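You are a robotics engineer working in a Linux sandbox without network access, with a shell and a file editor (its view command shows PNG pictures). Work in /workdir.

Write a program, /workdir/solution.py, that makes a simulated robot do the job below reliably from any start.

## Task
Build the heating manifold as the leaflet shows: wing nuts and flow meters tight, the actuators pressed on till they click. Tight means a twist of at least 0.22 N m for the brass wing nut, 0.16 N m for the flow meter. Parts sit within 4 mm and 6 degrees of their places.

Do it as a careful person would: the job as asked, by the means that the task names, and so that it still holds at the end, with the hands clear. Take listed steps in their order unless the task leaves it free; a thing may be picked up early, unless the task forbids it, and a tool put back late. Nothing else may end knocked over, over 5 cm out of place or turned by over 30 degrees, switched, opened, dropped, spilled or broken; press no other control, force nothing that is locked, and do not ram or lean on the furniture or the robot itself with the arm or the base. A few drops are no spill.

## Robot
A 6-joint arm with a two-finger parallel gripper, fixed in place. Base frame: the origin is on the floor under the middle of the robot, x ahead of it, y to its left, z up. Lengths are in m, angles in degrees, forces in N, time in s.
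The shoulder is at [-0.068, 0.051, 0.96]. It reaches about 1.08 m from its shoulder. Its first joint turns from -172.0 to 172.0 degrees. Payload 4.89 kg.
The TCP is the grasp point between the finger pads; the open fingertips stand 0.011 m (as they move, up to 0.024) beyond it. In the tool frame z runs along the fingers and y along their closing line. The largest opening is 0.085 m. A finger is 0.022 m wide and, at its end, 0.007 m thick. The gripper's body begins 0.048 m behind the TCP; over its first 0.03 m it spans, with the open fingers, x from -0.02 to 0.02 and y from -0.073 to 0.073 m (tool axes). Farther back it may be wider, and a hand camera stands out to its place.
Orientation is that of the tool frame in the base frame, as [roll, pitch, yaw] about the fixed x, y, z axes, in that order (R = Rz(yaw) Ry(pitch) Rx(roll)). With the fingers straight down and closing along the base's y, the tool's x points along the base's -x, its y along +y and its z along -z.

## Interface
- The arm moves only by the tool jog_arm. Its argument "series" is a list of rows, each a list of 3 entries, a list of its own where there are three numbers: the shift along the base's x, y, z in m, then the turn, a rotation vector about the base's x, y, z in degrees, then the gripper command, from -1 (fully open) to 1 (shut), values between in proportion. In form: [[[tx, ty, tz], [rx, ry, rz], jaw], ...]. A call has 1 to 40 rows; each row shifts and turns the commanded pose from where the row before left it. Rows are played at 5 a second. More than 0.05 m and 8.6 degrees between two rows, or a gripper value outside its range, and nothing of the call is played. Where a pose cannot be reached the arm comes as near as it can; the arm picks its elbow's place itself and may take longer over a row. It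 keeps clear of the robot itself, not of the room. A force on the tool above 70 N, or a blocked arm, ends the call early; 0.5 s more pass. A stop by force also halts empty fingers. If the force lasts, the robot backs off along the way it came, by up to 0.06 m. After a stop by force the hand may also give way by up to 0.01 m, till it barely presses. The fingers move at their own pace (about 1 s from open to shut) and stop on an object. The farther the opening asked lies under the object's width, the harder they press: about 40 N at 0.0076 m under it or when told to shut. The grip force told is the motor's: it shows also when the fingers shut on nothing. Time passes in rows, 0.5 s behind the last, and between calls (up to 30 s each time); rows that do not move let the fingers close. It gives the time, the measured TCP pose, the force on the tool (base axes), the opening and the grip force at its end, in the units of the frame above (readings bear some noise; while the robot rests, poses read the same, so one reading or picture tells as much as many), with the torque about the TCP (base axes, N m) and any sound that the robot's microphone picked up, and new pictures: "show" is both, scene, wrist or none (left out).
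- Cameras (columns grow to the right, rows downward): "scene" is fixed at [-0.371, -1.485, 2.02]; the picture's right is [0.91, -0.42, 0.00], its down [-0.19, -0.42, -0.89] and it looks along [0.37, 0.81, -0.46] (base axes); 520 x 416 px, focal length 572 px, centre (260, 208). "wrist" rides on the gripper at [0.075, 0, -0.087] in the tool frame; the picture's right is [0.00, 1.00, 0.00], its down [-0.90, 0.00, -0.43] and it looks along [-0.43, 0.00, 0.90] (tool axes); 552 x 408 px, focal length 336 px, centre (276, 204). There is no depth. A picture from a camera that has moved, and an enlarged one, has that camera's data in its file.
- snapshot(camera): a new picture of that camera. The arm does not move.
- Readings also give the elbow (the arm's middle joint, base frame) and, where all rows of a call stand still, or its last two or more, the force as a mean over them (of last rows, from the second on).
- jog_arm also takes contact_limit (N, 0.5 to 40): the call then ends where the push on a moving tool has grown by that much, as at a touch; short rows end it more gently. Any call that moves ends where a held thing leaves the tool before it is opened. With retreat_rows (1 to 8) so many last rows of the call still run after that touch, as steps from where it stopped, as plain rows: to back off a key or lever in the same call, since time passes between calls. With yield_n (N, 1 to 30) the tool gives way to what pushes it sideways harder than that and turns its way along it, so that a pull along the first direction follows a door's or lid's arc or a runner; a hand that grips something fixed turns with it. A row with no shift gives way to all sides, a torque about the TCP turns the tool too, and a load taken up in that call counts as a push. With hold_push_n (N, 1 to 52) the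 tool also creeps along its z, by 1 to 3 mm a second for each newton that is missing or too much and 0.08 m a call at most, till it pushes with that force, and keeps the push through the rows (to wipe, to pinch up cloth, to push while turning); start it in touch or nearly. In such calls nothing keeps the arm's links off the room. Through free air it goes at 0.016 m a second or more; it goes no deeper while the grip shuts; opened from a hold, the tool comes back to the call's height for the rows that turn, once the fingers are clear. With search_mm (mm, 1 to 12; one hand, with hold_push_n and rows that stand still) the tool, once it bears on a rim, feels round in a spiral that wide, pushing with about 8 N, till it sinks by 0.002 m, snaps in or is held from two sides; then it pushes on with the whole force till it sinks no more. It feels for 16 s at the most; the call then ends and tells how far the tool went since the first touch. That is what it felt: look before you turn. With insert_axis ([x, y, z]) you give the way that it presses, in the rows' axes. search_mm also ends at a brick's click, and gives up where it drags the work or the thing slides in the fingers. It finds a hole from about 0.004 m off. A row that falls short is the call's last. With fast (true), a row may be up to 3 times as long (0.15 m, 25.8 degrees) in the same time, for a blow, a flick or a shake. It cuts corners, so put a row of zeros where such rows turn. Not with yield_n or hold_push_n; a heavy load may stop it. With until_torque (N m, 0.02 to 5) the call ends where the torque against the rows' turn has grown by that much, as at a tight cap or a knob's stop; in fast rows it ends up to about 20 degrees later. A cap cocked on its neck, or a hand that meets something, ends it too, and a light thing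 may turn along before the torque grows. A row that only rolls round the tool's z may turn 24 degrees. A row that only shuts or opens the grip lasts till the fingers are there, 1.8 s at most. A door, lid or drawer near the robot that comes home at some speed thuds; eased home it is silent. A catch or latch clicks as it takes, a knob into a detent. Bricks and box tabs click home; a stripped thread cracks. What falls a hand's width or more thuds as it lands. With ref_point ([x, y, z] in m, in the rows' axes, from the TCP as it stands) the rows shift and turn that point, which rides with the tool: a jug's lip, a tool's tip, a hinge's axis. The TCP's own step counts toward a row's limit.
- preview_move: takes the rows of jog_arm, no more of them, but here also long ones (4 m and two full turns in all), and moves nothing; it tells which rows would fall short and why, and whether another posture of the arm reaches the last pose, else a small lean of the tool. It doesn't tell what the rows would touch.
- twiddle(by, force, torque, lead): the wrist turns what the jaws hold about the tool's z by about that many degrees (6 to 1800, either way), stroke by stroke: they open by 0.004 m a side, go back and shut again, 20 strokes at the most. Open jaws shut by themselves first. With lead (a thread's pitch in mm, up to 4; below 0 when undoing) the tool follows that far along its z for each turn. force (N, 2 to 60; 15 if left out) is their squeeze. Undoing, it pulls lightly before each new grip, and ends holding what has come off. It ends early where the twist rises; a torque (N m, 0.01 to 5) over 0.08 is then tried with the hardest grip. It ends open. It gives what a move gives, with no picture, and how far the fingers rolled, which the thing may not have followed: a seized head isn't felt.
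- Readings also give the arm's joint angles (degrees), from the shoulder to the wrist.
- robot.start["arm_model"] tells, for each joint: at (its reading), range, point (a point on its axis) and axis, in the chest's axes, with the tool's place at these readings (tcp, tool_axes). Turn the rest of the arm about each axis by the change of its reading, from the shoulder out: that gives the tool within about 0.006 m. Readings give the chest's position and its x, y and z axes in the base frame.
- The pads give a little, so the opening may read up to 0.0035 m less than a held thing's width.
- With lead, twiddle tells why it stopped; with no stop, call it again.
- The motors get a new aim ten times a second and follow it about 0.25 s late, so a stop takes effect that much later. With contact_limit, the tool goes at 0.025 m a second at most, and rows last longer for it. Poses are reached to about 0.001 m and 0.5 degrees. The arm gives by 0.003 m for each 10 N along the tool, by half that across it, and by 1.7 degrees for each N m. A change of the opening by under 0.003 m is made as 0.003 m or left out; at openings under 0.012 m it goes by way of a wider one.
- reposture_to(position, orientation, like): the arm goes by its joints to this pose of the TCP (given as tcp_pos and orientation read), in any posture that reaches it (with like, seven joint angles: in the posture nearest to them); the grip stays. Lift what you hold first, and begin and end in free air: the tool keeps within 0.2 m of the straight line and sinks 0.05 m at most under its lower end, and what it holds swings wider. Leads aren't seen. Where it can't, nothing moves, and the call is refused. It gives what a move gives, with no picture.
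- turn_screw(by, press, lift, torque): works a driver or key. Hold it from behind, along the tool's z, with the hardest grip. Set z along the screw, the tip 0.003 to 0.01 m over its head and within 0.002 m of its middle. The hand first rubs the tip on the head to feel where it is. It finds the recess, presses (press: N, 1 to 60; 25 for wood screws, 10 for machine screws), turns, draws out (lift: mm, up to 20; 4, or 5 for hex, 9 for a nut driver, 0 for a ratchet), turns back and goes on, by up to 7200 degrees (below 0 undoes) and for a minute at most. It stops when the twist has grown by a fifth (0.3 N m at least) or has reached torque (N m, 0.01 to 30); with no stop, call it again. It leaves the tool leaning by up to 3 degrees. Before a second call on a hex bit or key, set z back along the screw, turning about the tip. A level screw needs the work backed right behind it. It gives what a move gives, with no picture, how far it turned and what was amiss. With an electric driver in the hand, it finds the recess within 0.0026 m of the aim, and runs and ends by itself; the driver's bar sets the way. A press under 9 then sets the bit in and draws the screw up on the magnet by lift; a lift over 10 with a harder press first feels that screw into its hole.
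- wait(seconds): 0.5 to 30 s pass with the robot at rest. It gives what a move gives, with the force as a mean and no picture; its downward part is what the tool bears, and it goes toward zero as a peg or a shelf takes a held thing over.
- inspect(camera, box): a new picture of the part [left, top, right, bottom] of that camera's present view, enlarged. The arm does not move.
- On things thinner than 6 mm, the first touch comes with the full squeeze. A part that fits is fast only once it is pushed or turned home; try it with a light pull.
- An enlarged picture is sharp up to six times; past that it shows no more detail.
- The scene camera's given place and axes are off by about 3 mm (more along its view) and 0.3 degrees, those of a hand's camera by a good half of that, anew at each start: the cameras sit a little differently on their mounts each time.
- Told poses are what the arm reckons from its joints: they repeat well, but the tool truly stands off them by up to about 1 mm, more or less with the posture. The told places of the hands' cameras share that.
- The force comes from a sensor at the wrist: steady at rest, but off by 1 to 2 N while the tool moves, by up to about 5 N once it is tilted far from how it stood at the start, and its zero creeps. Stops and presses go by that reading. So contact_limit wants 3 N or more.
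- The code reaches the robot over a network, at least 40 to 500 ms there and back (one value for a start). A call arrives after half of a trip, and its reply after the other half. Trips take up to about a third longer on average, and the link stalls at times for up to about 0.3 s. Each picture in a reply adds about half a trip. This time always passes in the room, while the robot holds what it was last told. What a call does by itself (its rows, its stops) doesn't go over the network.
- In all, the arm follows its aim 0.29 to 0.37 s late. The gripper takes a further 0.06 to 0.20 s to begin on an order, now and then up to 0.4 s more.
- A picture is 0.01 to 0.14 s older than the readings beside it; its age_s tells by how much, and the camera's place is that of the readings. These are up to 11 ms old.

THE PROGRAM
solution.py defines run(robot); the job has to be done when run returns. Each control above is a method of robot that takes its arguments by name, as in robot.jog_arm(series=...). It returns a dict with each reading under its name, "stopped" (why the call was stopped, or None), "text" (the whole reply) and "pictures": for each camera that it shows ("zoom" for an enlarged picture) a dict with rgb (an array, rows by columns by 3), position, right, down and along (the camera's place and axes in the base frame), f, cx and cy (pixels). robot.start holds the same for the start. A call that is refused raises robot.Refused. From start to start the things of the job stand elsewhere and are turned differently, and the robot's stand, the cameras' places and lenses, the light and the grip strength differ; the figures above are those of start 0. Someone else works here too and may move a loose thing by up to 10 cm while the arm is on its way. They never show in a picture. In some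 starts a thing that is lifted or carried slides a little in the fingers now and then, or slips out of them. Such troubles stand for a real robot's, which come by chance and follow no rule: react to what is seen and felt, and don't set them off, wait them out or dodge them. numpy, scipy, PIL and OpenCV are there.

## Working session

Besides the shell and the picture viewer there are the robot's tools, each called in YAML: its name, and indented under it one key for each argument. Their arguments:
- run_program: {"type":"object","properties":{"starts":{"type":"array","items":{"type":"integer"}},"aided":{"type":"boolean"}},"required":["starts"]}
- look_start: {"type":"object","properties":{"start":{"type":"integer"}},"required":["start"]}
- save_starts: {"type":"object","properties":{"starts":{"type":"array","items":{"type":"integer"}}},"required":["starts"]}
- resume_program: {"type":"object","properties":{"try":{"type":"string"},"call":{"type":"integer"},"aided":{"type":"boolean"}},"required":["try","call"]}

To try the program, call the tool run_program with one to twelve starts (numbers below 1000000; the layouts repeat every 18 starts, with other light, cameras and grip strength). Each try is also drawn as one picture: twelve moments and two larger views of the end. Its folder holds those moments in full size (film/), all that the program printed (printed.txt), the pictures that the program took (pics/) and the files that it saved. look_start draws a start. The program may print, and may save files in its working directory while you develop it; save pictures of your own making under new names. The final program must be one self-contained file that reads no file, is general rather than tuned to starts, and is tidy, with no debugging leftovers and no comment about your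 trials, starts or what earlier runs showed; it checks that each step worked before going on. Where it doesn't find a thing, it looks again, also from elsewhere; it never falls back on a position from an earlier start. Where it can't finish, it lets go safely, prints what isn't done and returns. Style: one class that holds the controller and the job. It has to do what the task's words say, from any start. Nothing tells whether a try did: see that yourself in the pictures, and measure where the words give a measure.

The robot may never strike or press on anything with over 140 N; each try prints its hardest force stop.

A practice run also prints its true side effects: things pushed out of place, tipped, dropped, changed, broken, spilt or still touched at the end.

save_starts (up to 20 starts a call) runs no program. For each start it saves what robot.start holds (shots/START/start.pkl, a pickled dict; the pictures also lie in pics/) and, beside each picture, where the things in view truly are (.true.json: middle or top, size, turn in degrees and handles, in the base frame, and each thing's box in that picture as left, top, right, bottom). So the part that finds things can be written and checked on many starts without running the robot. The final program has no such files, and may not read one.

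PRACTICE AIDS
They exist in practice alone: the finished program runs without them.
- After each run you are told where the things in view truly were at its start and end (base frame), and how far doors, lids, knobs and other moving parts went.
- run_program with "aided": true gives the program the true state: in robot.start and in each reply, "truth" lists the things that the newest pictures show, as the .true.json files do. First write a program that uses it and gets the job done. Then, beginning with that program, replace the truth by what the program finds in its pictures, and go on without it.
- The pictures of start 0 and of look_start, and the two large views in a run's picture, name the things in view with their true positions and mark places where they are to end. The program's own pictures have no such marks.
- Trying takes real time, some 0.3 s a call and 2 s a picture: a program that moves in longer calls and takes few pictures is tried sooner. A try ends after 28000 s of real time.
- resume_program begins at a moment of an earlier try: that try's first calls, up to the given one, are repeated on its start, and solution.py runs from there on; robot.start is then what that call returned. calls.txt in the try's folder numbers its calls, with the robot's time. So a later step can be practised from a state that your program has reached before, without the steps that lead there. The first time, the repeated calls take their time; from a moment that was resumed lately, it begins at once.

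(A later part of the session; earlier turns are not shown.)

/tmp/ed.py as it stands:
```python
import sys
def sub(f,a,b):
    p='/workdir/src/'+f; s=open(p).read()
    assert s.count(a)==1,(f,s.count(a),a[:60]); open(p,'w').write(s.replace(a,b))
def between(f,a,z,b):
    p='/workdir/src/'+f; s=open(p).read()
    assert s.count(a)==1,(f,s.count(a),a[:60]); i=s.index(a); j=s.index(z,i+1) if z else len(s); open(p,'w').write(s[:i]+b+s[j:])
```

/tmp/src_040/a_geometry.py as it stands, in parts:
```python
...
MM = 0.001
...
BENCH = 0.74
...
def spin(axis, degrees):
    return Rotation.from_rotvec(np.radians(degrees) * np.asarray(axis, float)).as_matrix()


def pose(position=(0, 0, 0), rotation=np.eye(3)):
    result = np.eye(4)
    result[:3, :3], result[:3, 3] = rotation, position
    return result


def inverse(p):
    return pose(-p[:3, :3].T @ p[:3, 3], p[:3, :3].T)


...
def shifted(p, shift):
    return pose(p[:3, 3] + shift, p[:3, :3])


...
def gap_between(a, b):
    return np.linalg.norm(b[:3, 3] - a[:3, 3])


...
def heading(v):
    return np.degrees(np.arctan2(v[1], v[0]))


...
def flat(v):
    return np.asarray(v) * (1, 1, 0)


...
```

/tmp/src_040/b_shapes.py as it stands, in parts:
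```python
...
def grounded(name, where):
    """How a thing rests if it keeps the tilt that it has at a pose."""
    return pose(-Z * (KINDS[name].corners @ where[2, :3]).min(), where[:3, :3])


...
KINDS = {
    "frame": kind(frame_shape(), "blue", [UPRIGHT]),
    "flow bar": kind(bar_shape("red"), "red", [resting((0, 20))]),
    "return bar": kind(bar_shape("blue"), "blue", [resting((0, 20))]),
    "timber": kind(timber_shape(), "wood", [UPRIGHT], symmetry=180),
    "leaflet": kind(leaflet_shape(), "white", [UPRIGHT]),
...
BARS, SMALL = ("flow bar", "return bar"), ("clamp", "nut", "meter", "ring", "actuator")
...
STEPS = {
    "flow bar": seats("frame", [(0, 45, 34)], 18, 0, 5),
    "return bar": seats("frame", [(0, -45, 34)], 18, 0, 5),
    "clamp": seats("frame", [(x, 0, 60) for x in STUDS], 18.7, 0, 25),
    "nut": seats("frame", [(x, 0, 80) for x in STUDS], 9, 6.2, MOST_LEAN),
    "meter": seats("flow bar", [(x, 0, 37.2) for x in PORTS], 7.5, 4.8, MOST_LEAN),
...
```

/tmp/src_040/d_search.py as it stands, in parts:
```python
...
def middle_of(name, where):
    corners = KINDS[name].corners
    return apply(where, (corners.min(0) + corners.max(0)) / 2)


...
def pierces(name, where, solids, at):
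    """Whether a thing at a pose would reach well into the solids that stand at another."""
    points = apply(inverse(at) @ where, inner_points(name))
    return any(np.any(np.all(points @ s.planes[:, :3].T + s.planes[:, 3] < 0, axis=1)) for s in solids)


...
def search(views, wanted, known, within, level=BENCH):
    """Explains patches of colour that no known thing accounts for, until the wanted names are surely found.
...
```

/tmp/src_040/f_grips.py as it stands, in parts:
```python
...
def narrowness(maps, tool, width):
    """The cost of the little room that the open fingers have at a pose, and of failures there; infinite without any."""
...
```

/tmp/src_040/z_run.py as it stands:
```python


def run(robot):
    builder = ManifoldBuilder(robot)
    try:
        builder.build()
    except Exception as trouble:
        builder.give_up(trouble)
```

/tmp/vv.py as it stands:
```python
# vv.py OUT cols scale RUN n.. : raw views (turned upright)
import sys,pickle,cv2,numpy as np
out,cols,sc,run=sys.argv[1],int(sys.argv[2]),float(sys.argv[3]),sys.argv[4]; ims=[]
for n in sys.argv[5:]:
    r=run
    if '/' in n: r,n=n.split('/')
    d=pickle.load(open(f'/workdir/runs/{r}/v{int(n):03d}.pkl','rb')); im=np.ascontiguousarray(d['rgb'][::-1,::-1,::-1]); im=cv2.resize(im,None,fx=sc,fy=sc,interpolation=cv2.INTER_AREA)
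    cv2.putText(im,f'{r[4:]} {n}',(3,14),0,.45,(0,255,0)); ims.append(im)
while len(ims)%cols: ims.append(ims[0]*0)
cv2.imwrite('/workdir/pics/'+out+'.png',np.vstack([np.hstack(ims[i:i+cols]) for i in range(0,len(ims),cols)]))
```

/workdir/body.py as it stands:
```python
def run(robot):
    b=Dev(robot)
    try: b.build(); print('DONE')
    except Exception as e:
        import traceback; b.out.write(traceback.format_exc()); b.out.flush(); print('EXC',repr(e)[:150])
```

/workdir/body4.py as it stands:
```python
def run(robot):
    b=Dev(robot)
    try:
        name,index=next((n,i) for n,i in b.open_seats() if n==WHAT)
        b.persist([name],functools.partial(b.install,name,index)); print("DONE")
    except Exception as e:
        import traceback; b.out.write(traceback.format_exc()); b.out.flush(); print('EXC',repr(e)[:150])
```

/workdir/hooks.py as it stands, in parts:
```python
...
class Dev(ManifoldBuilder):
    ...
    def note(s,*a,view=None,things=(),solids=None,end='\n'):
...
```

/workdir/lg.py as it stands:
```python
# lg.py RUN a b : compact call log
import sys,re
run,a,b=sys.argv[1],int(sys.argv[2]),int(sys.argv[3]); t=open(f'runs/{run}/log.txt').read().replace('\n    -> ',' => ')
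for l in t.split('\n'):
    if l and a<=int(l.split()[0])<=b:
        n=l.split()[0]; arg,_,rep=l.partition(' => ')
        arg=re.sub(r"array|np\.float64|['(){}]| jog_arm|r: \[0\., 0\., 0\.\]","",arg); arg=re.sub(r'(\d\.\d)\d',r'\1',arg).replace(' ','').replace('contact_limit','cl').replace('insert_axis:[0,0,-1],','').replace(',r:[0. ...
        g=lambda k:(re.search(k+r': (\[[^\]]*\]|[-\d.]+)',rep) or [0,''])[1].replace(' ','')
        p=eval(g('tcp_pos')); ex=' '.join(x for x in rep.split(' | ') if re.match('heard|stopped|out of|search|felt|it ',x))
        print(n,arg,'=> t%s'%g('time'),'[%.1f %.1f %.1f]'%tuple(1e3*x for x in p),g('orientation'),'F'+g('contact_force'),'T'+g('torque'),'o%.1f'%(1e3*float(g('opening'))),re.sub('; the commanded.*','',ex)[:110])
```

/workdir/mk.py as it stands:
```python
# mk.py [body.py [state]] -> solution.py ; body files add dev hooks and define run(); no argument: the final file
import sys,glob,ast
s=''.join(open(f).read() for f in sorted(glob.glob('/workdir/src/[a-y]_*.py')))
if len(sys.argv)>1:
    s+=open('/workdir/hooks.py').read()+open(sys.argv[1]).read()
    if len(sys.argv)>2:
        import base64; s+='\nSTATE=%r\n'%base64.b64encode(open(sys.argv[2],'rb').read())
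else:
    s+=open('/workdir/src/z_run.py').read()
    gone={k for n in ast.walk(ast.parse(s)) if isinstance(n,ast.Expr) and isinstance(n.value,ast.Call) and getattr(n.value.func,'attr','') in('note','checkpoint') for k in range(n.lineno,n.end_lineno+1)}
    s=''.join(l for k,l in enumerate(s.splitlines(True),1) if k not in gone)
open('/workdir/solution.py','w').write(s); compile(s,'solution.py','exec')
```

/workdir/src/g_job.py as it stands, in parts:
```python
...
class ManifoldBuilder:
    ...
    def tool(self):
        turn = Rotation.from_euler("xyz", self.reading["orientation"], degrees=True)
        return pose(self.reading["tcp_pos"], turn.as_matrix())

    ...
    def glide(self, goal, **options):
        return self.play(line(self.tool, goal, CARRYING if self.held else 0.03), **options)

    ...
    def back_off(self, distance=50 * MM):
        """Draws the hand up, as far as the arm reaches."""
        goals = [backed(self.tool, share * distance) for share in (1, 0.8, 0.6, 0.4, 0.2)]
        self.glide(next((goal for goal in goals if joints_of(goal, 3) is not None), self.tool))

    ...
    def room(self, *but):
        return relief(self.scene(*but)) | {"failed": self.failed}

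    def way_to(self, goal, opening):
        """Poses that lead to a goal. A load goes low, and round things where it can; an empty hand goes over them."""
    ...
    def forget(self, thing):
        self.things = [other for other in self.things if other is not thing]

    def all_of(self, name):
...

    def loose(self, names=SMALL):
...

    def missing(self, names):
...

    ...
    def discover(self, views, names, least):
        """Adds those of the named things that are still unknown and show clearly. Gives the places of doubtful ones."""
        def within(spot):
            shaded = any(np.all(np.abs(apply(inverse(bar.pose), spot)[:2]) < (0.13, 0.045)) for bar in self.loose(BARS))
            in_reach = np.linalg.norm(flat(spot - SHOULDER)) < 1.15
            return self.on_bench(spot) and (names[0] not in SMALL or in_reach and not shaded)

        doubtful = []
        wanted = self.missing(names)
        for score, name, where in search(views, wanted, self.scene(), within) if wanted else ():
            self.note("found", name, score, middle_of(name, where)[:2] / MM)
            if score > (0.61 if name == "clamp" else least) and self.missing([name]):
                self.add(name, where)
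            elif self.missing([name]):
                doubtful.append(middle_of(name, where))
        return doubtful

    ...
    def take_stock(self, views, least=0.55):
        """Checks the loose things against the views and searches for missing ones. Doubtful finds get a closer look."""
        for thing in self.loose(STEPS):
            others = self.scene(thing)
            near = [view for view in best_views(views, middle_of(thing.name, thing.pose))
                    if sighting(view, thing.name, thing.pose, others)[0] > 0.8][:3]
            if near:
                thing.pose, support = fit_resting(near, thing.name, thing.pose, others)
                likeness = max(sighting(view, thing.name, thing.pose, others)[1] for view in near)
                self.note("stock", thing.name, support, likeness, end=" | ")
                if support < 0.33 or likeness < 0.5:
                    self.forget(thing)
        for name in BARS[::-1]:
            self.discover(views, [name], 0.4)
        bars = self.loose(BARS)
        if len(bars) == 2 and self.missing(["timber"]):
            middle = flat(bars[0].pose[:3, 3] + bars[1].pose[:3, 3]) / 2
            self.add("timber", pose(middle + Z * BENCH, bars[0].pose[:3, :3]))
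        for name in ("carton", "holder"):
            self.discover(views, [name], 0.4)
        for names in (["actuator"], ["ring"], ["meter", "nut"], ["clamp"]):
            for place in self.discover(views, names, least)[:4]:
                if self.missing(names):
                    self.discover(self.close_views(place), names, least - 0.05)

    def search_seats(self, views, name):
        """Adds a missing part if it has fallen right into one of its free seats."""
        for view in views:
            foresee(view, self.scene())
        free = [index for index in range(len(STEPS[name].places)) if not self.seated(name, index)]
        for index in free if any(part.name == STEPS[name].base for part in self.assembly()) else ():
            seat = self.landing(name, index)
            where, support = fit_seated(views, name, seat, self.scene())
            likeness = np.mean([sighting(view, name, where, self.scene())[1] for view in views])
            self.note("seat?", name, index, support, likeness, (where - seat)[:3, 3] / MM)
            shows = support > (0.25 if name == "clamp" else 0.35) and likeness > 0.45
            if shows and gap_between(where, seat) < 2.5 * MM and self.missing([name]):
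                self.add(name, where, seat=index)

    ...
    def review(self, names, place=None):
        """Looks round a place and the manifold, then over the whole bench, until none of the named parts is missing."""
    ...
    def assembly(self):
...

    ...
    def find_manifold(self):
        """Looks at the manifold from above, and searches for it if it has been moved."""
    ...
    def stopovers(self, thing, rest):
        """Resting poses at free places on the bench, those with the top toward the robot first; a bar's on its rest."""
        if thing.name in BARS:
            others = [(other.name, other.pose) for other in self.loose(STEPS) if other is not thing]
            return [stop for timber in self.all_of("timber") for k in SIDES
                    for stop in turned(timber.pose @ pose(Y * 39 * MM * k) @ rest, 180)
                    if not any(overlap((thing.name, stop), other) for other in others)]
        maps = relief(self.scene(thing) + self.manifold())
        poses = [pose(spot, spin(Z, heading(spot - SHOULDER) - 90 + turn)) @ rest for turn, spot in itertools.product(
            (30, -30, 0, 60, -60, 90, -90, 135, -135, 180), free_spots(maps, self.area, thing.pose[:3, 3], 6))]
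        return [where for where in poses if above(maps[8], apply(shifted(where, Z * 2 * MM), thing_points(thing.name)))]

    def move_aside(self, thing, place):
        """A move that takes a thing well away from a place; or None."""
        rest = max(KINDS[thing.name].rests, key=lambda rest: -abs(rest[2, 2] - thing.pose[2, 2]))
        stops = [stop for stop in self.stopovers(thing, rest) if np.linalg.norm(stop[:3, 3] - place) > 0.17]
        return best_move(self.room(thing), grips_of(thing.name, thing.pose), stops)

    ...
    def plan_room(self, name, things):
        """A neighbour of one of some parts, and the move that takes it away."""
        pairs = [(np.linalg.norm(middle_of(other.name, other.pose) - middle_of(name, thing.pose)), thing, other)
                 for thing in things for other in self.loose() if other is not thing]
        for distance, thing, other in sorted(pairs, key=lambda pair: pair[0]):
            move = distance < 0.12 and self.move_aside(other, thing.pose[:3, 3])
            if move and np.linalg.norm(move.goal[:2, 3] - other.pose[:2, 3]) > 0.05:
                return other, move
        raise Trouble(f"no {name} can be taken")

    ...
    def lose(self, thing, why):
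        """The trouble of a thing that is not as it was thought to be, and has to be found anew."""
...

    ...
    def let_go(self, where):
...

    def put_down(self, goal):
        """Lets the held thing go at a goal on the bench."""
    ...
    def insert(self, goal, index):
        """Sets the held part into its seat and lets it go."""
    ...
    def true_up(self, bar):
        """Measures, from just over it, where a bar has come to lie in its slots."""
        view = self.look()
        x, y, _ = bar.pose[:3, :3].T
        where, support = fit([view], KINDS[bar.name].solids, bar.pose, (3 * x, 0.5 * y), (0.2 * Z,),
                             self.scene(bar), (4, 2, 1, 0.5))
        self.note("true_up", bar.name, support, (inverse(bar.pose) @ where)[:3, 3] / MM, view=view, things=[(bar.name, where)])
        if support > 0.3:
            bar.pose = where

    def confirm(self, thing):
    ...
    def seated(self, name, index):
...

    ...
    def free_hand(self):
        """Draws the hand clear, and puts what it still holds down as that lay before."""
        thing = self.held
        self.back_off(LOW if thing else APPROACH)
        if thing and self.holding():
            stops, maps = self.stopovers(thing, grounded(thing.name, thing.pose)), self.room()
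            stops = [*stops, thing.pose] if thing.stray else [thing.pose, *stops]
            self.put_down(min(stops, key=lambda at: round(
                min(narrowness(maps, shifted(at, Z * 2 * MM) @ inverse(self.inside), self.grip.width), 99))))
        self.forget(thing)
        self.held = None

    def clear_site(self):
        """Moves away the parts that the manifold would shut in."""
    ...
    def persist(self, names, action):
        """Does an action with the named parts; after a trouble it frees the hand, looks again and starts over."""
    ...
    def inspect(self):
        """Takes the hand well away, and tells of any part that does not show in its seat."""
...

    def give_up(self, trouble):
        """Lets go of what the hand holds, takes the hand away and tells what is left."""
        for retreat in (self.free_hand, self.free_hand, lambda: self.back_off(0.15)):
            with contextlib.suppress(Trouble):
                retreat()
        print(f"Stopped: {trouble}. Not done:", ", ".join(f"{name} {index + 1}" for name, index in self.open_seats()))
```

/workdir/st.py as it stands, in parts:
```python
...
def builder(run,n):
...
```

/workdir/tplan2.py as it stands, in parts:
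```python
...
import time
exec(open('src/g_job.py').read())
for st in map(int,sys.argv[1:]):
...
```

```bash
cd /workdir && export OMP_NUM_THREADS=1 OPENBLAS_NUM_THREADS=1 && sed -n '/^54 t128/,/^81 t175 base/p' runs/041_start106/notes.txt | sed 's/stock [a-z ]* [0-9.]* [0-9.]* | //g' | cut -c1-130; python3 lg.py 041_start106 62 66 | cut -c1-200;  python3 lg.py 041_start106 74 77 | cut -c1-170; python3 lg.py 041_start106 99 104 | cut -c1-150; python3 vv.py a 3 0.7 041_start106 57 59 61 63 75 77
```

```text
54 t128 TROUBLE the arm stopped in row 19: the held thing left the tool; the commanded pose is now the measured one
57 t133 base 0.46 [-0.3  0.2  0. ] -0.14
      truth-est frame [ 0.1 -0.6 -0.1]
61 t140 found flow bar 0.44 [467.8 622.9]
61 t140 plan flow bar 0 flow bar final 0 0.00
66 t148 TROUBLE the fingers met something by the flow bar
69 t154 base 0.45 [-0.  -0.1  0. ] -0.05
      truth-est frame [ 0.4 -0.8 -0.1]
73 t161 found flow bar 0.41 [466.7 621.2]
73 t161 plan flow bar 0 flow bar final 0 4.00
77 t169 taken flow bar 0.07 [-0.4  0.1  0. ]
      truth-est flow bar [ 3.1 -3.5 13.7]
81 t175 inhand flow bar 0.09 [-0.1 -0.1 -0. ]
      truth-est flow bar [ 2.8 -2.8 14.1]
81 t175 base 0.65 [ 0.6  0.7 -0. ] -0.05
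62 n16,d:[20.4,86.6,-170.],r:[2.4,-4.5,-119.3],jaw:-0.1 => t144.2 [471.6 619.4 848.8] [-179.7,0.0,136.2] F[-0.1,-0.6,0.7] T[0.05,-0.02,0.02] o46.7 
63 show:wrist,n1,d:[0.,0.,0.],jaw:-0.1 => t145.2 [471.7 619.3 849.0] [-179.7,0.0,136.2] F[-0.2,-0.6,0.6] T[0.07,-0.02,0.02] o46.7 
64 cl:6,n2,d:[-0.2,0.1,-60.],r:[0.2,-0.2,-0.2],jaw:-0.1 => t147.0 [472.0 619.6 831.6] [-179.5,0.0,136.2] F[-0.8,-0.5,1.8] T[0.03,-0.08,0.01] o46.7 stopped in row 1: the force on the tool changed by as
65 n1,d:[0.,0.,0.],jaw:-0.1 => t147.9 [472.0 619.6 831.7] [-179.6,0.0,136.2] F[-1.1,-0.7,0.9] T[0.05,-0.11,0.02] o46.7 
66 n1,d:[-0.5,-0.1,17.3],r:[0.2,-0.2,-0.2],jaw:-0.1 => t148.8 [471.6 619.4 849.0] [179.9,-0.3,135.7] F[-0.1,0.3,-0.1] T[-0.06,-0.02,0.01] o46.7 
74 n9,d:[18.6,76.3,-171.1],r:[3.9,0.8,59.4],jaw:-0.1 => t163.8 [470.4 618.1 848.7] [-180.0,0.1,-44.9] F[-0.8,-0.1,0.8] T[-0.01,-0.13,0.02] o46.7 
75 show:wrist,n1,d:[0.,0.,0.],jaw:-0.1 => t164.7 [470.4 618.1 848.9] [-179.9,0.1,-44.9] F[-0.7,-0.1,0.7] T[-0.02,-0.11,0.02] o46.7 
76 cl:6,n2,d:[-0.1,-0.4,-59.9],r:[-0.1,-0.,-0.0],jaw:-0.1 => t167.9 [470.2 617.4 789.1] [-179.9,0.1,-44.9] F[-1.1,0.6,0.0] T[-0.1,-0.16,0.02] o46.7 
77 show:wrist,n1,d:[0.,0.,0.],jaw:1.0 => t169.4 [467.5 615.0 789.4] [179.8,0.0,-44.6] F[-9.1,-8.1,3.6] T[-0.1,-0.11,0.15] o35.5 
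99 n3,d:[0.,0.,45.2],jaw:1.0 => t209.4 [470.5 613.5 842.7] [-180.0,0.2,-44.4] F[-1.1,0.3,-6.6] T[-0.05,-0.15,0.0] o35.5 
100 n2,d:[0.,0.,35.],jaw:1.0 => t210.5 [470.4 613.3 877.9] [-180.0,0.2,-44.4] F[-0.1,-0.3,-6.8] T[0.04,0.0,0.0] o35.5 
101 n3,d:[0.,0.,50.],jaw:1.0 => t212.0 [470.2 613.5 927.8] [-180.0,0.2,-44.4] F[-0.2,-0.6,-5.8] T[0.07,-0.02,0.0] o35.5 
102 n2,d:[0.,0.,35.],jaw:1.0 => t213.3 [470.3 613.1 962.4] [179.9,0.2,-44.4] F[-0.8,0.0,-6.3] T[0.0,-0.11,0.01] o35.5 
103 n2,d:[0.0,0.0,35.],jaw:1.0 => t214.6 [470.1 613.3 997.7] [-180.0,0.2,-44.4] F[0.2,0.8,-6.0] T[-0.12,0.03,0.0] o35.5 
104 n2,d:[0.,0.,35.],jaw:1.0 => t216.0 [469.7 613.2 1032.5] [-180.0,0.2,-44.4] F[-0.6,-0.1,-7.2] T[-0.01,-0.09,0.01] o35.5 
```

View /workdir/pics/a.png

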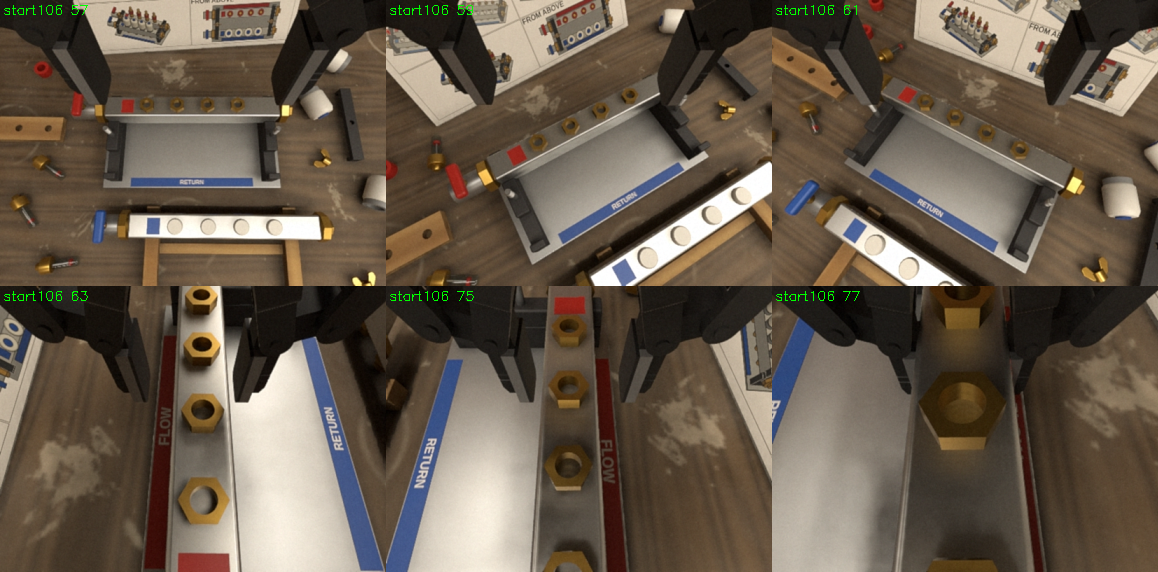

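```bash
cd /workdir && export OMP_NUM_THREADS=1 OPENBLAS_NUM_THREADS=1 && ls runs/041_start106 | grep state | tr '\n' ' '; cat > /tmp/t12.py <<'E'
import sys; sys.path.insert(0,'/workdir')
from st import *
b=builder('041_start106',101); b.reading={'tcp_pos':[.4703,.6131,.9624],'orientation':[179.9,.2,-44.4]}
t=b.held; maps=b.room(); print([x.name for x in b.things if x.name not in SMALL], len(b.failed))
for at in [t.pose,*b.stopovers(t,grounded(t.name,t.pose))]:
    w=b.way_to(shifted(at,Z*25*MM)@inverse(b.inside),0)
    print((at[:3,3]*1e3).round(),round(heading(at[:3,0])),narrowness(maps,shifted(at,Z*2*MM)@inverse(b.inside),b.grip.width),w and len(w))
print([(x.name,(x.pose[:3,3]*1e3).round()) for x in b.things if 'bar' in x.name or x.name=='timber'])
E
timeout 300 python3 /tmp/t12.py
```

```text
state034.pkl state047.pkl state054.pkl state066.pkl state099.pkl state101.pkl state102.pkl state103.pkl state104.pkl ['frame', 'return bar', 'leaflet', 'timber', 'holder', 'flow bar'] 4
[479. 609. 760.] -45 4.0 None
[('return bar', array([380., 432., 760.])), ('timber', array([353., 404., 740.])), ('flow bar', array([479., 609., 760.]))]
```

```bash
cd /workdir && python3 - <<'E'
import sys; sys.path.insert(0,'/tmp')
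from ed import *
sub('g_job.py','''            self.note("found", name, score, middle_of(name, where)[:2] / MM)
''','''            self.note("found", name, score, middle_of(name, where)[:2] / MM)
            if any(pierces(name, where, KINDS[part.name].solids, part.pose) for part in self.assembly()):
                continue
''')
sub('g_job.py','''            if shows and gap_between(where, seat) < 2.5 * MM and self.missing([name]):''',
'''            if shows and gap_between(where, seat) < (3.5 if name in BARS else 2.5) * MM and self.missing([name]):''')
sub('g_job.py','''        if thing.name in BARS:
            others = [(other.name''','''        if thing.name in BARS:
            tube, turn = KINDS[thing.name].solids[0], spin(Z, -heading(rest[:3, 0])) @ rest[:3, :3]
            rest = pose(Z * (20 * MM + np.ptp(tube.corners @ turn[2]) / 2), turn) @ pose(-tube.centre)
            others = [(other.name''')
between('g_job.py','''            self.put_down(min(stops, key=lambda at: round(''','''        self.forget(thing)
        self.held = None''','''            tools = [shifted(at, Z * 2 * MM) @ inverse(self.inside) for at in stops]
            order = np.argsort([round(min(narrowness(maps, tool, self.grip.width), 99)) for tool in tools], kind="stable")
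            self.put_down(stops[next((k for k in order if self.way_to(shifted(tools[k], Z * 23 * MM), 0.0)), order[0])])
''')
between('g_job.py','''    def give_up(self, trouble):''','''        print(f"Stopped''','''    def set_down_here(self):
        """Lowers what the hand still holds till it touches something, and lets it go."""
        if self.held:
            self.glide(shifted(self.tool, Z * (BENCH - self.tool[2, 3])), contact_limit=8)
            self.let_go(self.tool @ self.inside)

    def give_up(self, trouble):
        """Lets go of what the hand holds, takes the hand away and tells what is left."""
        for retreat in (self.free_hand, self.free_hand, self.set_down_here, lambda: self.back_off(0.15)):
            with contextlib.suppress(Trouble):
                retreat()
''')
E
python3 - <<'E'
s=open('/workdir/body4.py').read()
s=s.replace("        b.persist(","        if b.held or b.missing([name]): b.free_hand(); place=flat(b.tool[:3,3])+Z*(BENCH+20*MM); b.find_manifold(); b.review([name],place)\n        b.persist(")
open('/workdir/body4.py','w').write(s)
E
export OMP_NUM_THREADS=1 OPENBLAS_NUM_THREADS=1; timeout 300 python3 /tmp/t12.py; sh res.sh 041_start106 054 "flow bar"; awk 'length>120 && !/self.note/' src/g_job.py
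```

```text
['frame', 'return bar', 'leaflet', 'timber', 'holder', 'flow bar'] 4
[479. 609. 760.] -45 4.0 None
[326. 376. 760.] -45 0.0 19
[326. 376. 760.] 135 0.0 31
[('return bar', array([380., 432., 760.])), ('timber', array([353., 404., 740.])), ('flow bar', array([479., 609., 760.]))]
            order = np.argsort([round(min(narrowness(maps, tool, self.grip.width), 99)) for tool in tools], kind="stable")
```

resume_program:
  try: "041_start106"
  call: 54

```text
start 106: the program ran to its end; ended at 172 s after 22 calls; force stops 0; side effects: none; picture: runs/042_start106/film.png
truly, at the start (base frame, m): manifold frame middle [0.447, 0.571, 0.785], turned -44.0 degrees; flow bar middle [0.313, 0.388, 0.78], turned -45.0 degrees; return bar middle [0.368, 0.443, 0.78], turned -45.0 degrees; bar clamp middle [0.686, 0.387, 0.75], turned 136.0 degrees; bar clamp middle [0.746, 0.24, 0.75], turned 71.0 degrees; lock ring middle [0.039, 0.919, 0.747], turned 65.0 degrees; lock ring middle [0.335, 0.893, 0.747], turned -124.0 degrees; lock ring middle [0.367, 0.971, 0.747], turned -175.0 degrees; lock ring middle [0.072, 0.826, 0.747], turned 167.0 degrees; flow meter middle [0.383, 0.825, 0.752], turned 112.0 degrees; valve actuator middle [0.614, 0.278, 0.761], turned 20.0 degrees; flow meter middle [0.28, 0.832, 0.752], turned 116.0 degrees; valve actuator middle [0.576, 0.177, 0.761], turned -5.0 degrees; flow meter middle [0.153, 0.682, 0.752], turned -179.0 degrees; valve actuator middle [0.768, 0.497, 0.761], turned 102.0 degrees; flow meter middle [0.145, 0.575, 0.752], turned -38.0 degrees
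truly, at the end (base frame, m): manifold frame middle [0.447, 0.571, 0.785], turned -44.0 degrees; flow bar middle [0.466, 0.615, 0.794], turned -44.0 degrees; return bar middle [0.368, 0.443, 0.78], turned -45.0 degrees; bar clamp middle [0.686, 0.387, 0.75], turned 136.0 degrees; lock ring middle [0.039, 0.919, 0.747], turned 65.0 degrees; lock ring middle [0.335, 0.893, 0.747], turned -124.0 degrees; lock ring middle [0.367, 0.971, 0.747], turned -175.0 degrees; lock ring middle [0.072, 0.826, 0.747], turned 167.0 degrees; flow meter middle [0.383, 0.825, 0.752], turned 112.0 degrees; valve actuator middle [0.614, 0.278, 0.761], turned 20.0 degrees; flow meter middle [0.227, 0.715, 0.752], turned 1.0 degrees; valve actuator middle [0.576, 0.177, 0.761], turned -5.0 degrees; flow meter middle [0.153, 0.682, 0.752], turned -179.0 degrees; flow meter middle [0.145, 0.575, 0.752], turned -38.0 degrees; valve actuator middle [0.666, 0.458, 0.761], turned -109.0 degrees; meter holder middle [0.212, 0.834, 0.747], turned -45.0 degrees
DONE
```

```bash
cd /workdir && python3 - <<'E'
import sys; sys.path.insert(0,'/tmp')
from ed import *
between('g_job.py','''            order = np.argsort(''','''        self.forget(thing)
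        self.held = None''','''            costs = [round(min(narrowness(maps, tool, self.grip.width), 99)) for tool in tools]
            order = np.argsort(costs, kind="stable")
            self.put_down(stops[next((k for k in order if self.way_to(shifted(tools[k], Z * 23 * MM), 0.0)), order[0])])
''')
E
cat body3.py; awk 'length>120 && !/self.note/' src/g_job.py
```

```text
class Dropper(Dev):
    def travel(s,goal,opening=0.0):
        if s.held and s.held.name in DROPS and np.linalg.norm(flat((goal-s.tool)[:3,3]))>.06 and s.drops<1 and s.rng.random()<DROPS[s.held.name]:
            way=s.way_to(goal,opening)
            if way:
                s.drops+=1; n=len(way); k=int(n*s.rng.uniform(0 if s.rng.random()<.5 else .66,.97)); way=(way+way[-1:]*3)[:k+3]
                s.play(way,[0.0]*k+[s.grip.width+.012]*3)
                s.note('DROP',s.held.name,'%d/%d'%(k,n),apply(inverse(s.frame.pose),middle_of(s.held.name,way[k]@s.inside))/MM)
                raise Trouble('dropped')
        super().travel(goal,opening)
    def persist(s,names,action):
        s.drops=0
        try: super().persist(names,action)
        except Trouble as t:
            s.note('GAVEUP',names[0],t); s.lost+=1
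            if names[0] in BARS or s.lost>2: raise
            s.free_hand()
    def open_seats(s):
        for n,i in super().open_seats():
            need={'nut':'clamp','ring':'meter'}.get(n)
            if not need or s.seated(need,i): yield n,i
DROPS={'flow bar':.25,'return bar':.25,'clamp':.25,'nut':.4,'meter':.3,'ring':.3,'actuator':.3}
def run(robot):
    b=Dropper(robot); b.lost=0; b.rng=np.random.default_rng(int(np.asarray(robot.start['pictures']['scene']['rgb']).sum()))
    try: b.build(); print('DONE')
    except Exception as e:
        import traceback; b.out.write(traceback.format_exc()); b.out.flush(); print('EXC',repr(e)[:150])
```

```bash
cd /workdir && python3 - <<'E'
s=open('body3.py').read()
s=s.replace("DROPS={'flow bar':.25,'return bar':.25,'clamp':.25,'nut':.4,'meter':.3,'ring':.3,'actuator':.3}","DROPS={'flow bar':1,'return bar':1}")
s=s.replace("if not need or s.seated(need,i): yield n,i","if n in BARS: yield n,i\n    def inspect(s): pass\n    def clear_site(s): pass")
s=s.replace("s.rng.uniform(0 if s.rng.random()<.5 else .66,.97)","s.rng.uniform(.1,1)")
open('body6.py','w').write(s)
E
python3 mk.py body6.py
```

```text
(no output)
```

run_program:
  starts: [44,45,46,47,48,49]
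  aided: true

```text
start 44: the program ran to its end; ended at 279 s after 132 calls; force stops 0; side effects: none; picture: runs/043_start44/film.png
truly, at the start (base frame, m): manifold frame middle [0.576, 0.576, 0.785], turned -45.0 degrees; flow bar middle [0.434, 0.408, 0.78], turned -47.0 degrees; return bar middle [0.491, 0.461, 0.78], turned -47.0 degrees; bar clamp middle [0.62, 0.174, 0.75], turned -137.0 degrees; bar clamp middle [0.753, 0.19, 0.75], turned 152.0 degrees; lock ring middle [0.268, 0.602, 0.747], turned 150.0 degrees; lock ring middle [0.294, 0.731, 0.747], turned 84.0 degrees; lock ring middle [0.313, 0.665, 0.747], turned -159.0 degrees; lock ring middle [0.275, 0.806, 0.747], turned -128.0 degrees; brass wing nut middle [0.649, 0.264, 0.748], turned 88.0 degrees; brass wing nut middle [0.745, 0.293, 0.748], turned 101.0 degrees; flow meter middle [0.362, 0.691, 0.752], turned -52.0 degrees; valve actuator middle [0.777, 0.371, 0.761], turned 66.0 degrees; flow meter middle [0.365, 0.746, 0.751], turned -145.0 degrees; valve actuator middle [0.893, 0.433, 0.761], turned 73.0 degrees; valve actuator middle [0.794, 0.475, 0.761], turned -175.0 degrees
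truly, at the end (base frame, m): manifold frame middle [0.577, 0.577, 0.785], turned -45.0 degrees; flow bar middle [0.597, 0.619, 0.794], turned -45.0 degrees; return bar middle [0.538, 0.552, 0.799], turned -45.0 degrees; bar clamp middle [0.62, 0.174, 0.75], turned -137.0 degrees; bar clamp middle [0.753, 0.19, 0.75], turned 152.0 degrees; lock ring middle [0.268, 0.602, 0.747], turned 150.0 degrees; lock ring middle [0.294, 0.731, 0.747], turned 84.0 degrees; lock ring middle [0.313, 0.665, 0.747], turned -159.0 degrees; lock ring middle [0.275, 0.806, 0.747], turned -128.0 degrees; brass wing nut middle [0.649, 0.264, 0.748], turned 88.0 degrees; brass wing nut middle [0.745, 0.293, 0.748], turned 101.0 degrees; flow meter middle [0.362, 0.691, 0.752], turned -52.0 degrees; valve actuator middle [0.777, 0.371, 0.761], turned 66.0 degrees; flow meter middle [0.365, 0.746, 0.751], turned -145.0 degrees; valve actuator middle [0.893, 0.433, 0.761], turned 73.0 degrees; flow meter middle [0.197, 0.878, 0.752], turned 79.0 degrees
DONE

start 45: the program ran to its end; ended at 250 s after 114 calls; force stops 0; side effects: none; picture: runs/043_start45/film.png
truly, at the start (base frame, m): manifold frame middle [0.521, 0.589, 0.785], turned -49.0 degrees; flow bar middle [0.353, 0.434, 0.78], turned -45.0 degrees; return bar middle [0.408, 0.489, 0.78], turned -45.0 degrees; bar clamp middle [0.701, 0.295, 0.75], turned 1.0 degrees; bar clamp middle [0.534, 0.262, 0.75], turned -74.0 degrees; lock ring middle [0.197, 0.608, 0.747], turned 59.0 degrees; lock ring middle [0.129, 0.618, 0.747], turned 40.0 degrees; lock ring middle [0.093, 0.706, 0.747], turned -154.0 degrees; lock ring middle [0.394, 0.831, 0.747], turned -46.0 degrees; brass wing nut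 middle [0.759, 0.203, 0.748], turned 0.0 degrees; brass wing nut middle [0.876, 0.533, 0.748], turned -157.0 degrees; flow meter middle [0.301, 0.98, 0.752], turned -32.0 degrees; valve actuator middle [0.698, 0.093, 0.761], turned -129.0 degrees; flow meter middle [0.295, 0.679, 0.752], turned -163.0 degrees; valve actuator middle [0.764, 0.576, 0.761], turned 111.0 degrees; valve actuator middle [0.615, 0.357, 0.761], turned 133.0 degrees
truly, at the end (base frame, m): manifold frame middle [0.521, 0.588, 0.785], turned -49.0 degrees; flow bar middle [0.544, 0.63, 0.794], turned -49.0 degrees; return bar middle [0.442, 0.532, 0.777], turned -49.0 degrees; bar clamp middle [0.701, 0.295, 0.75], turned 1.0 degrees; bar clamp middle [0.534, 0.262, 0.75], turned -74.0 degrees; lock ring middle [0.197, 0.608, 0.747], turned 59.0 degrees; lock ring middle [0.129, 0.618, 0.747], turned 40.0 degrees; lock ring middle [0.093, 0.706, 0.747], turned -154.0 degrees; brass wing nut middle [0.759, 0.203, 0.748], turned 0.0 degrees; brass wing nut middle [0.876, 0.533, 0.748], turned -157.0 degrees; valve actuator middle [0.698, 0.093, 0.761], turned -129.0 degrees; valve actuator middle [0.764, 0.576, 0.761], turned 111.0 degrees; flow meter middle [0.189, 0.714, 0.752], turned 22.0 degrees; valve actuator middle [0.615, 0.357, 0.761], turned 133.0 degrees; valve actuator middle [0.722, 0.491, 0.761], turned -132.0 degrees; timber rest middle [0.371, 0.43, 0.75], turned -47.0 degrees
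114 t249 GAVEUP return bar the fingers met something by the return bar
EXC Trouble('the fingers met something by the return bar')

start 46: the program ran to its end; ended at 215 s after 87 calls; force stops 0; side effects: none; picture: runs/043_start46/film.png
truly, at the start (base frame, m): manifold frame middle [0.505, 0.506, 0.785], turned -45.0 degrees; flow bar middle [0.353, 0.363, 0.78], turned -45.0 degrees; return bar middle [0.408, 0.418, 0.78], turned -45.0 degrees; bar clamp middle [0.682, 0.295, 0.75], turned 153.0 degrees; bar clamp middle [0.624, 0.065, 0.75], turned 57.0 degrees; lock ring middle [0.109, 0.783, 0.747], turned -32.0 degrees; lock ring middle [0.548, 0.812, 0.747], turned -101.0 degrees; lock ring middle [0.278, 0.636, 0.747], turned -167.0 degrees; lock ring middle [0.133, 0.644, 0.747], turned -116.0 degrees; brass wing nut middle [0.515, 0.185, 0.748], turned 155.0 degrees; brass wing nut middle [0.602, 0.191, 0.748], turned -107.0 degrees; flow meter middle [0.168, 0.549, 0.752], turned -161.0 degrees; valve actuator middle [0.891, 0.233, 0.761], turned 121.0 degrees; flow meter middle [0.504, 0.698, 0.752], turned -86.0 degrees; valve actuator middle [0.769, 0.221, 0.761], turned -52.0 degrees; flow meter middle [0.388, 0.901, 0.752], turned -61.0 degrees
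truly, at the end (base frame, m): manifold frame middle [0.505, 0.505, 0.785], turned -45.0 degrees; flow bar middle [0.525, 0.549, 0.794], turned -45.0 degrees; return bar middle [0.462, 0.486, 0.794], turned -45.0 degrees; bar clamp middle [0.682, 0.295, 0.75], turned 153.0 degrees; lock ring middle [0.109, 0.783, 0.747], turned -32.0 degrees; lock ring middle [0.548, 0.812, 0.747], turned -101.0 degrees; lock ring middle [0.278, 0.636, 0.747], turned -167.0 degrees; lock ring middle [0.133, 0.644, 0.747], turned -116.0 degrees; flow meter middle [0.168, 0.549, 0.752], turned -161.0 degrees; valve actuator middle [0.891, 0.233, 0.761], turned 121.0 degrees; flow meter middle [0.504, 0.698, 0.752], turned -86.0 degrees; valve actuator middle [0.769, 0.221, 0.761], turned -52.0 degrees; flow meter middle [0.388, 0.901, 0.752], turned -61.0 degrees; valve actuator middle [0.748, 0.417, 0.761], turned 61.0 degrees; flow meter middle [0.405, 0.721, 0.752], turned -47.0 degrees; valve actuator middle [0.883, 0.38, 0.761], turned 44.0 degrees
DONE

start 47: the program ran to its end; ended at 429 s after 192 calls; force stops 0; side effects: none; picture: runs/043_start47/film.png
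truly, at the start (base frame, m): manifold frame middle [0.473, 0.575, 0.785], turned -47.0 degrees; flow bar middle [0.28, 0.466, 0.78], turned -45.0 degrees; return bar middle [0.335, 0.521, 0.78], turned -45.0 degrees; bar clamp middle [0.507, 0.294, 0.75], turned -40.0 degrees; bar clamp middle [0.536, 0.203, 0.75], turned 127.0 degrees; lock ring middle [0.138, 0.637, 0.747], turned -126.0 degrees; lock ring middle [0.335, 0.853, 0.747], turned -167.0 degrees; lock ring middle [0.051, 0.79, 0.747], turned -84.0 degrees; lock ring middle [0.249, 0.905, 0.747], turned 23.0 degrees; brass wing nut middle [0.669, 0.195, 0.748], turned -74.0 degrees; brass wing nut middle [0.627, 0.092, 0.748], turned -117.0 degrees; flow meter middle [0.312, 0.712, 0.752], turned -78.0 degrees; valve actuator middle [0.805, 0.442, 0.761], turned 19.0 degrees; flow meter middle [0.036, 0.696, 0.751], turned -71.0 degrees; valve actuator middle [0.723, 0.473, 0.761], turned 63.0 degrees; flow meter middle [0.059, 0.873, 0.752], turned -159.0 degrees
truly, at the end (base frame, m): manifold frame middle [0.473, 0.575, 0.785], turned -47.0 degrees; flow bar middle [0.494, 0.618, 0.794], turned -47.0 degrees; return bar middle [0.428, 0.557, 0.794], turned -47.0 degrees; bar clamp middle [0.507, 0.294, 0.75], turned -40.0 degrees; bar clamp middle [0.536, 0.203, 0.75], turned 127.0 degrees; lock ring middle [0.138, 0.637, 0.747], turned -126.0 degrees; lock ring middle [0.335, 0.853, 0.747], turned -167.0 degrees; lock ring middle [0.249, 0.905, 0.747], turned 23.0 degrees; brass wing nut middle [0.669, 0.195, 0.748], turned -74.0 degrees; brass wing nut middle [0.627, 0.092, 0.748], turned -117.0 degrees; flow meter middle [0.306, 0.71, 0.752], turned -151.0 degrees; valve actuator middle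 [0.805, 0.442, 0.761], turned 19.0 degrees; valve actuator middle [0.723, 0.473, 0.761], turned 63.0 degrees; flow meter middle [0.059, 0.873, 0.752], turned -159.0 degrees; valve actuator middle [0.625, 0.402, 0.761], turned 81.0 degrees; valve actuator middle [0.707, 0.277, 0.761], turned -122.0 degrees
DONE

start 48: the program ran to its end; ended at 193 s after 85 calls; force stops 0; side effects: none; picture: runs/043_start48/film.png
truly, at the start (base frame, m): manifold frame middle [0.632, 0.431, 0.785], turned -44.0 degrees; flow bar middle [0.473, 0.254, 0.78], turned -36.0 degrees; return bar middle [0.519, 0.317, 0.78], turned -36.0 degrees; bar clamp middle [0.653, 0.118, 0.75], turned 134.0 degrees; bar clamp middle [0.718, 0.092, 0.75], turned -47.0 degrees; lock ring middle [0.406, 0.779, 0.747], turned -75.0 degrees; lock ring middle [0.215, 0.624, 0.747], turned 39.0 degrees; lock ring middle [0.239, 0.702, 0.747], turned -58.0 degrees; lock ring middle [0.502, 0.729, 0.747], turned 156.0 degrees; brass wing nut middle [0.702, -0.001, 0.748], turned -121.0 degrees; brass wing nut middle [0.777, 0.237, 0.748], turned 58.0 degrees; flow meter middle [0.278, 0.597, 0.752], turned 128.0 degrees; valve actuator middle [0.894, 0.104, 0.761], turned 98.0 degrees; flow meter middle [0.317, 0.472, 0.752], turned -47.0 degrees; valve actuator middle [1.035, 0.199, 0.761], turned -103.0 degrees; flow meter middle [0.241, 0.539, 0.752], turned 34.0 degrees
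truly, at the end (base frame, m): manifold frame middle [0.632, 0.431, 0.785], turned -44.0 degrees; flow bar middle [0.552, 0.349, 0.775], turned -39.0 degrees; return bar middle [0.516, 0.314, 0.78], turned -37.0 degrees; bar clamp middle [0.653, 0.118, 0.75], turned 134.0 degrees; bar clamp middle [0.718, 0.092, 0.75], turned -47.0 degrees; lock ring middle [0.406, 0.779, 0.747], turned -75.0 degrees; lock ring middle [0.215, 0.624, 0.747], turned 39.0 degrees; lock ring middle [0.239, 0.702, 0.747], turned -58.0 degrees; lock ring middle [0.502, 0.729, 0.747], turned 156.0 degrees; brass wing nut middle [0.702, -0.001, 0.748], turned -121.0 degrees; brass wing nut middle [0.777, 0.237, 0.748], turned 58.0 degrees; flow meter middle [0.278, 0.597, 0.752], turned 128.0 degrees; valve actuator middle [0.894, 0.104, 0.761], turned 98.0 degrees; valve actuator middle [1.035, 0.199, 0.761], turned -103.0 degrees; flow meter middle [0.241, 0.539, 0.752], turned 34.0 degrees; valve actuator middle [0.837, 0.297, 0.761], turned 129.0 degrees
85 t192 GAVEUP flow bar no flow bar can be taken
EXC Trouble('no flow bar can be taken')

start 49: the program ran to its end; ended at 724 s after 393 calls; force stops 0; side effects: mf flow on the floor; picture: runs/043_start49/film.png
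truly, at the start (base frame, m): manifold frame middle [0.456, 0.564, 0.785], turned 137.0 degrees; flow bar middle [0.323, 0.373, 0.78], turned -42.0 degrees; return bar middle [0.375, 0.431, 0.78], turned -42.0 degrees; bar clamp middle [0.639, 0.294, 0.75], turned -139.0 degrees; bar clamp middle [0.608, 0.206, 0.75], turned 34.0 degrees; lock ring middle [0.085, 0.672, 0.747], turned 100.0 degrees; lock ring middle [0.349, 0.912, 0.747], turned -7.0 degrees; lock ring middle [0.161, 0.688, 0.747], turned -114.0 degrees; brass wing nut middle [0.705, 0.117, 0.748], turned 90.0 degrees; brass wing nut middle [0.85, 0.302, 0.748], turned 109.0 degrees; flow meter middle [0.418, 0.87, 0.752], turned -1.0 degrees; valve actuator middle [0.756, 0.368, 0.761], turned -147.0 degrees; flow meter middle [0.295, 0.836, 0.752], turned -56.0 degrees; valve actuator middle [0.752, 0.223, 0.761], turned -92.0 degrees; flow meter middle [0.352, 0.797, 0.752], turned 148.0 degrees; valve actuator middle [0.815, 0.457, 0.761], turned -71.0 degrees
truly, at the end (base frame, m): manifold frame middle [0.456, 0.564, 0.785], turned 137.0 degrees; flow bar middle [-0.003, 0.443, 0.024], turned 30.0 degrees; return bar middle [0.377, 0.43, 0.78], turned -42.0 degrees; bar clamp middle [0.639, 0.294, 0.75], turned -139.0 degrees; bar clamp middle [0.608, 0.206, 0.75], turned 34.0 degrees; lock ring middle [-0.008, 0.791, 0.747], turned -54.0 degrees; lock ring middle [0.085, 0.672, 0.747], turned 100.0 degrees; lock ring middle [0.349, 0.912, 0.747], turned -7.0 degrees; lock ring middle [0.161, 0.688, 0.747], turned -114.0 degrees; brass wing nut middle [0.705, 0.117, 0.748], turned 90.0 degrees; brass wing nut middle [0.85, 0.302, 0.748], turned 109.0 degrees; flow meter middle [0.418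, 0.87, 0.752], turned -1.0 degrees; valve actuator middle [0.756, 0.368, 0.761], turned -147.0 degrees; flow meter middle [0.295, 0.836, 0.752], turned -56.0 degrees; valve actuator middle [0.752, 0.223, 0.761], turned -92.0 degrees; flow meter middle [0.352, 0.797, 0.752], turned 148.0 degrees
393 t723 GAVEUP flow bar no flow bar can be taken
EXC Trouble('no flow bar can be taken')
```

```bash
cd /workdir
python3 - <<'E'
import glob,re,collections
car=collections.Counter(); sl=collections.Counter()
for f in sorted(glob.glob('runs/0[0-4][0-9]_*/notes.txt')):
    s=open(f).read()
    if 'DROP' in s or f[5:8]<'018' or f[5:8]=='042': continue
    cur=None
    for l in s.split('\n'):
        m=re.search(r'taken ([a-z ]+?) \d',l)
        if m: cur=m.group(1); car[cur]+=1
        if 'TROUBLE' in l and ('left' in l) and cur:
            sl[cur]+=1
            if 'bar' in cur: print(f[5:-10],cur,l[-90:-38] if 'stopped' in l else l[-40:])
            cur=None
print({k:(sl[k],v) for k,v in car.items()})
E
for s in 44 45 48 49; do echo "== $s"; sed 's/stock [a-z ]* [0-9.]* [0-9.]* | //g' runs/043_start$s/notes.txt | grep -E "DROP|found (flow|return)|seat\?|STRAY|stray\?|TROUBLE|plan|true_up|put" | sed -n '/DROP/,$p' | sed -E 's/ t[0-9]+ / /; s/ +/ /g; s/(flow|return) bar/\1/g' | cut -c1-75 | head -16 | tr '\n' '|'; echo; done
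```

```text
028_start14 flow bar stopped in row 6: the held thing left the tool; the 
041_start106 flow bar topped in row 19: the held thing left the tool; the 
{'flow bar': (2, 40), 'return bar': (0, 36), 'clamp': (0, 79), 'nut': (7, 107), 'meter': (11, 170), 'ring': (3, 117), 'actuator': (14, 143)}
== 44
37 DROP flow 17/19 [-17. 45. 152.2]|37 TROUBLE dropped|44 found flow 0.41 [596.8 625.5]|44 plan flow 0 flow final 0 0.00|70 TROUBLE the flow did not go into its seat|75 put flow -5.83|83 found flow 0.71 [438.2 404.4]|83 plan flow 0 flow final 0 4.00|97 true_up flow 0.48 [0.5 0.1 0. ]|97 plan return 0 return final 0 0.00|104 DROP return 8/9 [-17. -45. 152.2]|104 TROUBLE dropped|111 found return 0.41 [530.5 560.4]|111 plan return 0 return final 0 0.00|132 true_up return 0.00 [-0. -0. 0.]|
== 45
37 DROP flow 17/18 [-17. 45. 152.2]|37 TROUBLE dropped|44 found flow 0.41 [545.6 637.8]|54 found flow 0.28 [364.5 928.1]|58 seat? flow 0 0.68 0.97778547 [ 0.1 -0.7 0. ]|59 true_up flow 0.72 [-0.6 0.1 0. ]|59 plan return 0 return final 0 0.00|66 DROP return 3/9 [ -7.9 -97.6 119.3]|66 TROUBLE dropped|73 found return 0.54 [446.6 534.9]|73 plan return 0 return final 0 0.00|78 TROUBLE the fingers met something by the return|85 found return 0.50 [446.5 534.4]|85 plan return 0 return final 0 4.00|90 TROUBLE the fingers met something by the return|97 found return 0.51 [446.3 534.5]|
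== 48
37 DROP flow 11/20 [ -6.9 -67.9 132. ]|37 TROUBLE dropped|44 found flow 0.31 [250.9 454.5]|54 seat? flow 0 0.01 0.21197884 [-2.3 1.7 0. ]|54 stray? flow 0.67 [552.1 348.4 775.3]|64 found flow 0.33 [254.5 485.1]|64 STRAY flow 0.68 38 [ -0.2 -115. 34.8]|64 TROUBLE no flow can be taken|71 TROUBLE no flow can be taken|78 TROUBLE no flow can be taken|85 TROUBLE no flow can be taken| thing, move, final = self.plan(name, index)| File "solution.py", line 1792, in plan| return *self.plan_rescue(name, things), False| File "solution.py", line 1802, in plan_rescue| return min(options, key=lambda option: option[1].cost) if options else sel|
== 49
41 DROP flow 9/31 [-28. 182.1 142.8]|41 TROUBLE dropped|62 seat? flow 0 0.00 0.1721212 [-0.1 -0.1 0. ]|62 stray? flow 0 False|72 seat? flow 0 0.01 0.20561421 [-0.8 -0.3 0. ]|72 stray? flow 0 False|92 seat? flow 0 0.00 0.34369513 [0. 0. 0.]|92 stray? flow 0 False|112 seat? flow 0 0.00 0.48580727 [0.1 0.1 0. ]|112 stray? flow 0 False|132 seat? flow 0 0.00 0.43333334 [0. 0. 0.]|132 stray? flow 0 False|132 TROUBLE no flow can be taken|149 seat? flow 0 0.00 1.0 [ 0. -0. 0.]|149 stray? flow 0 False|159 seat? flow 0 0.00 0.2 [ 3.5 -3.2 0. ]|
```

```bash
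cd /workdir && grep -h "true_up" runs/0[2-4][0-9]_*/notes.txt | grep -oE "bar [0-9.]+" | awk '{print $2}' | sort -n | head -8 | tr '\n' ' '; python3 - <<'E'
import sys; sys.path.insert(0,'/tmp')
from ed import *
sub('g_job.py','''            if any(pierces(name, where, KINDS[part.name].solids, part.pose) for part in self.assembly()):
                continue
''','')
sub('g_job.py','''            self.discover(views, [name], 0.4)
        bars = self.loose(BARS)''','''            self.discover(views, [name], 0.62 if self.all_of("timber") else 0.4)
        bars = self.loose(BARS)''')
sub('g_job.py','''        if support > 0.3:
            bar.pose = where
''','''        if support < 0.2:
            raise self.lose(bar, f"the {bar.name} does not lie in its slots")
        bar.pose = where
''')
sub('g_job.py','''"""Measures, from just over it, where a bar has come to lie in its slots."""''','''"""Checks, from just over it, that a bar lies in its slots, and measures just where."""''')
sub('g_job.py','''        stops = [stop for stop in self.stopovers(thing, rest) if np.linalg.norm(stop[:3, 3] - place) > 0.17]''',
'''        away = 0.09 if thing.name in BARS else 0.17
        stops = [stop for stop in self.stopovers(thing, rest) if np.linalg.norm(stop[:3, 3] - place) > away]''')
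sub('g_job.py','''for other in self.loose() if other is not thing]
        for distance''','''for other in self.loose(STEPS) if other is not thing]
        for distance''')
E
sh res.sh 043_start48 037 "flow bar"
```

```text
0.00 0.17 0.18 0.20 0.23 0.27 0.29 0.29 
```

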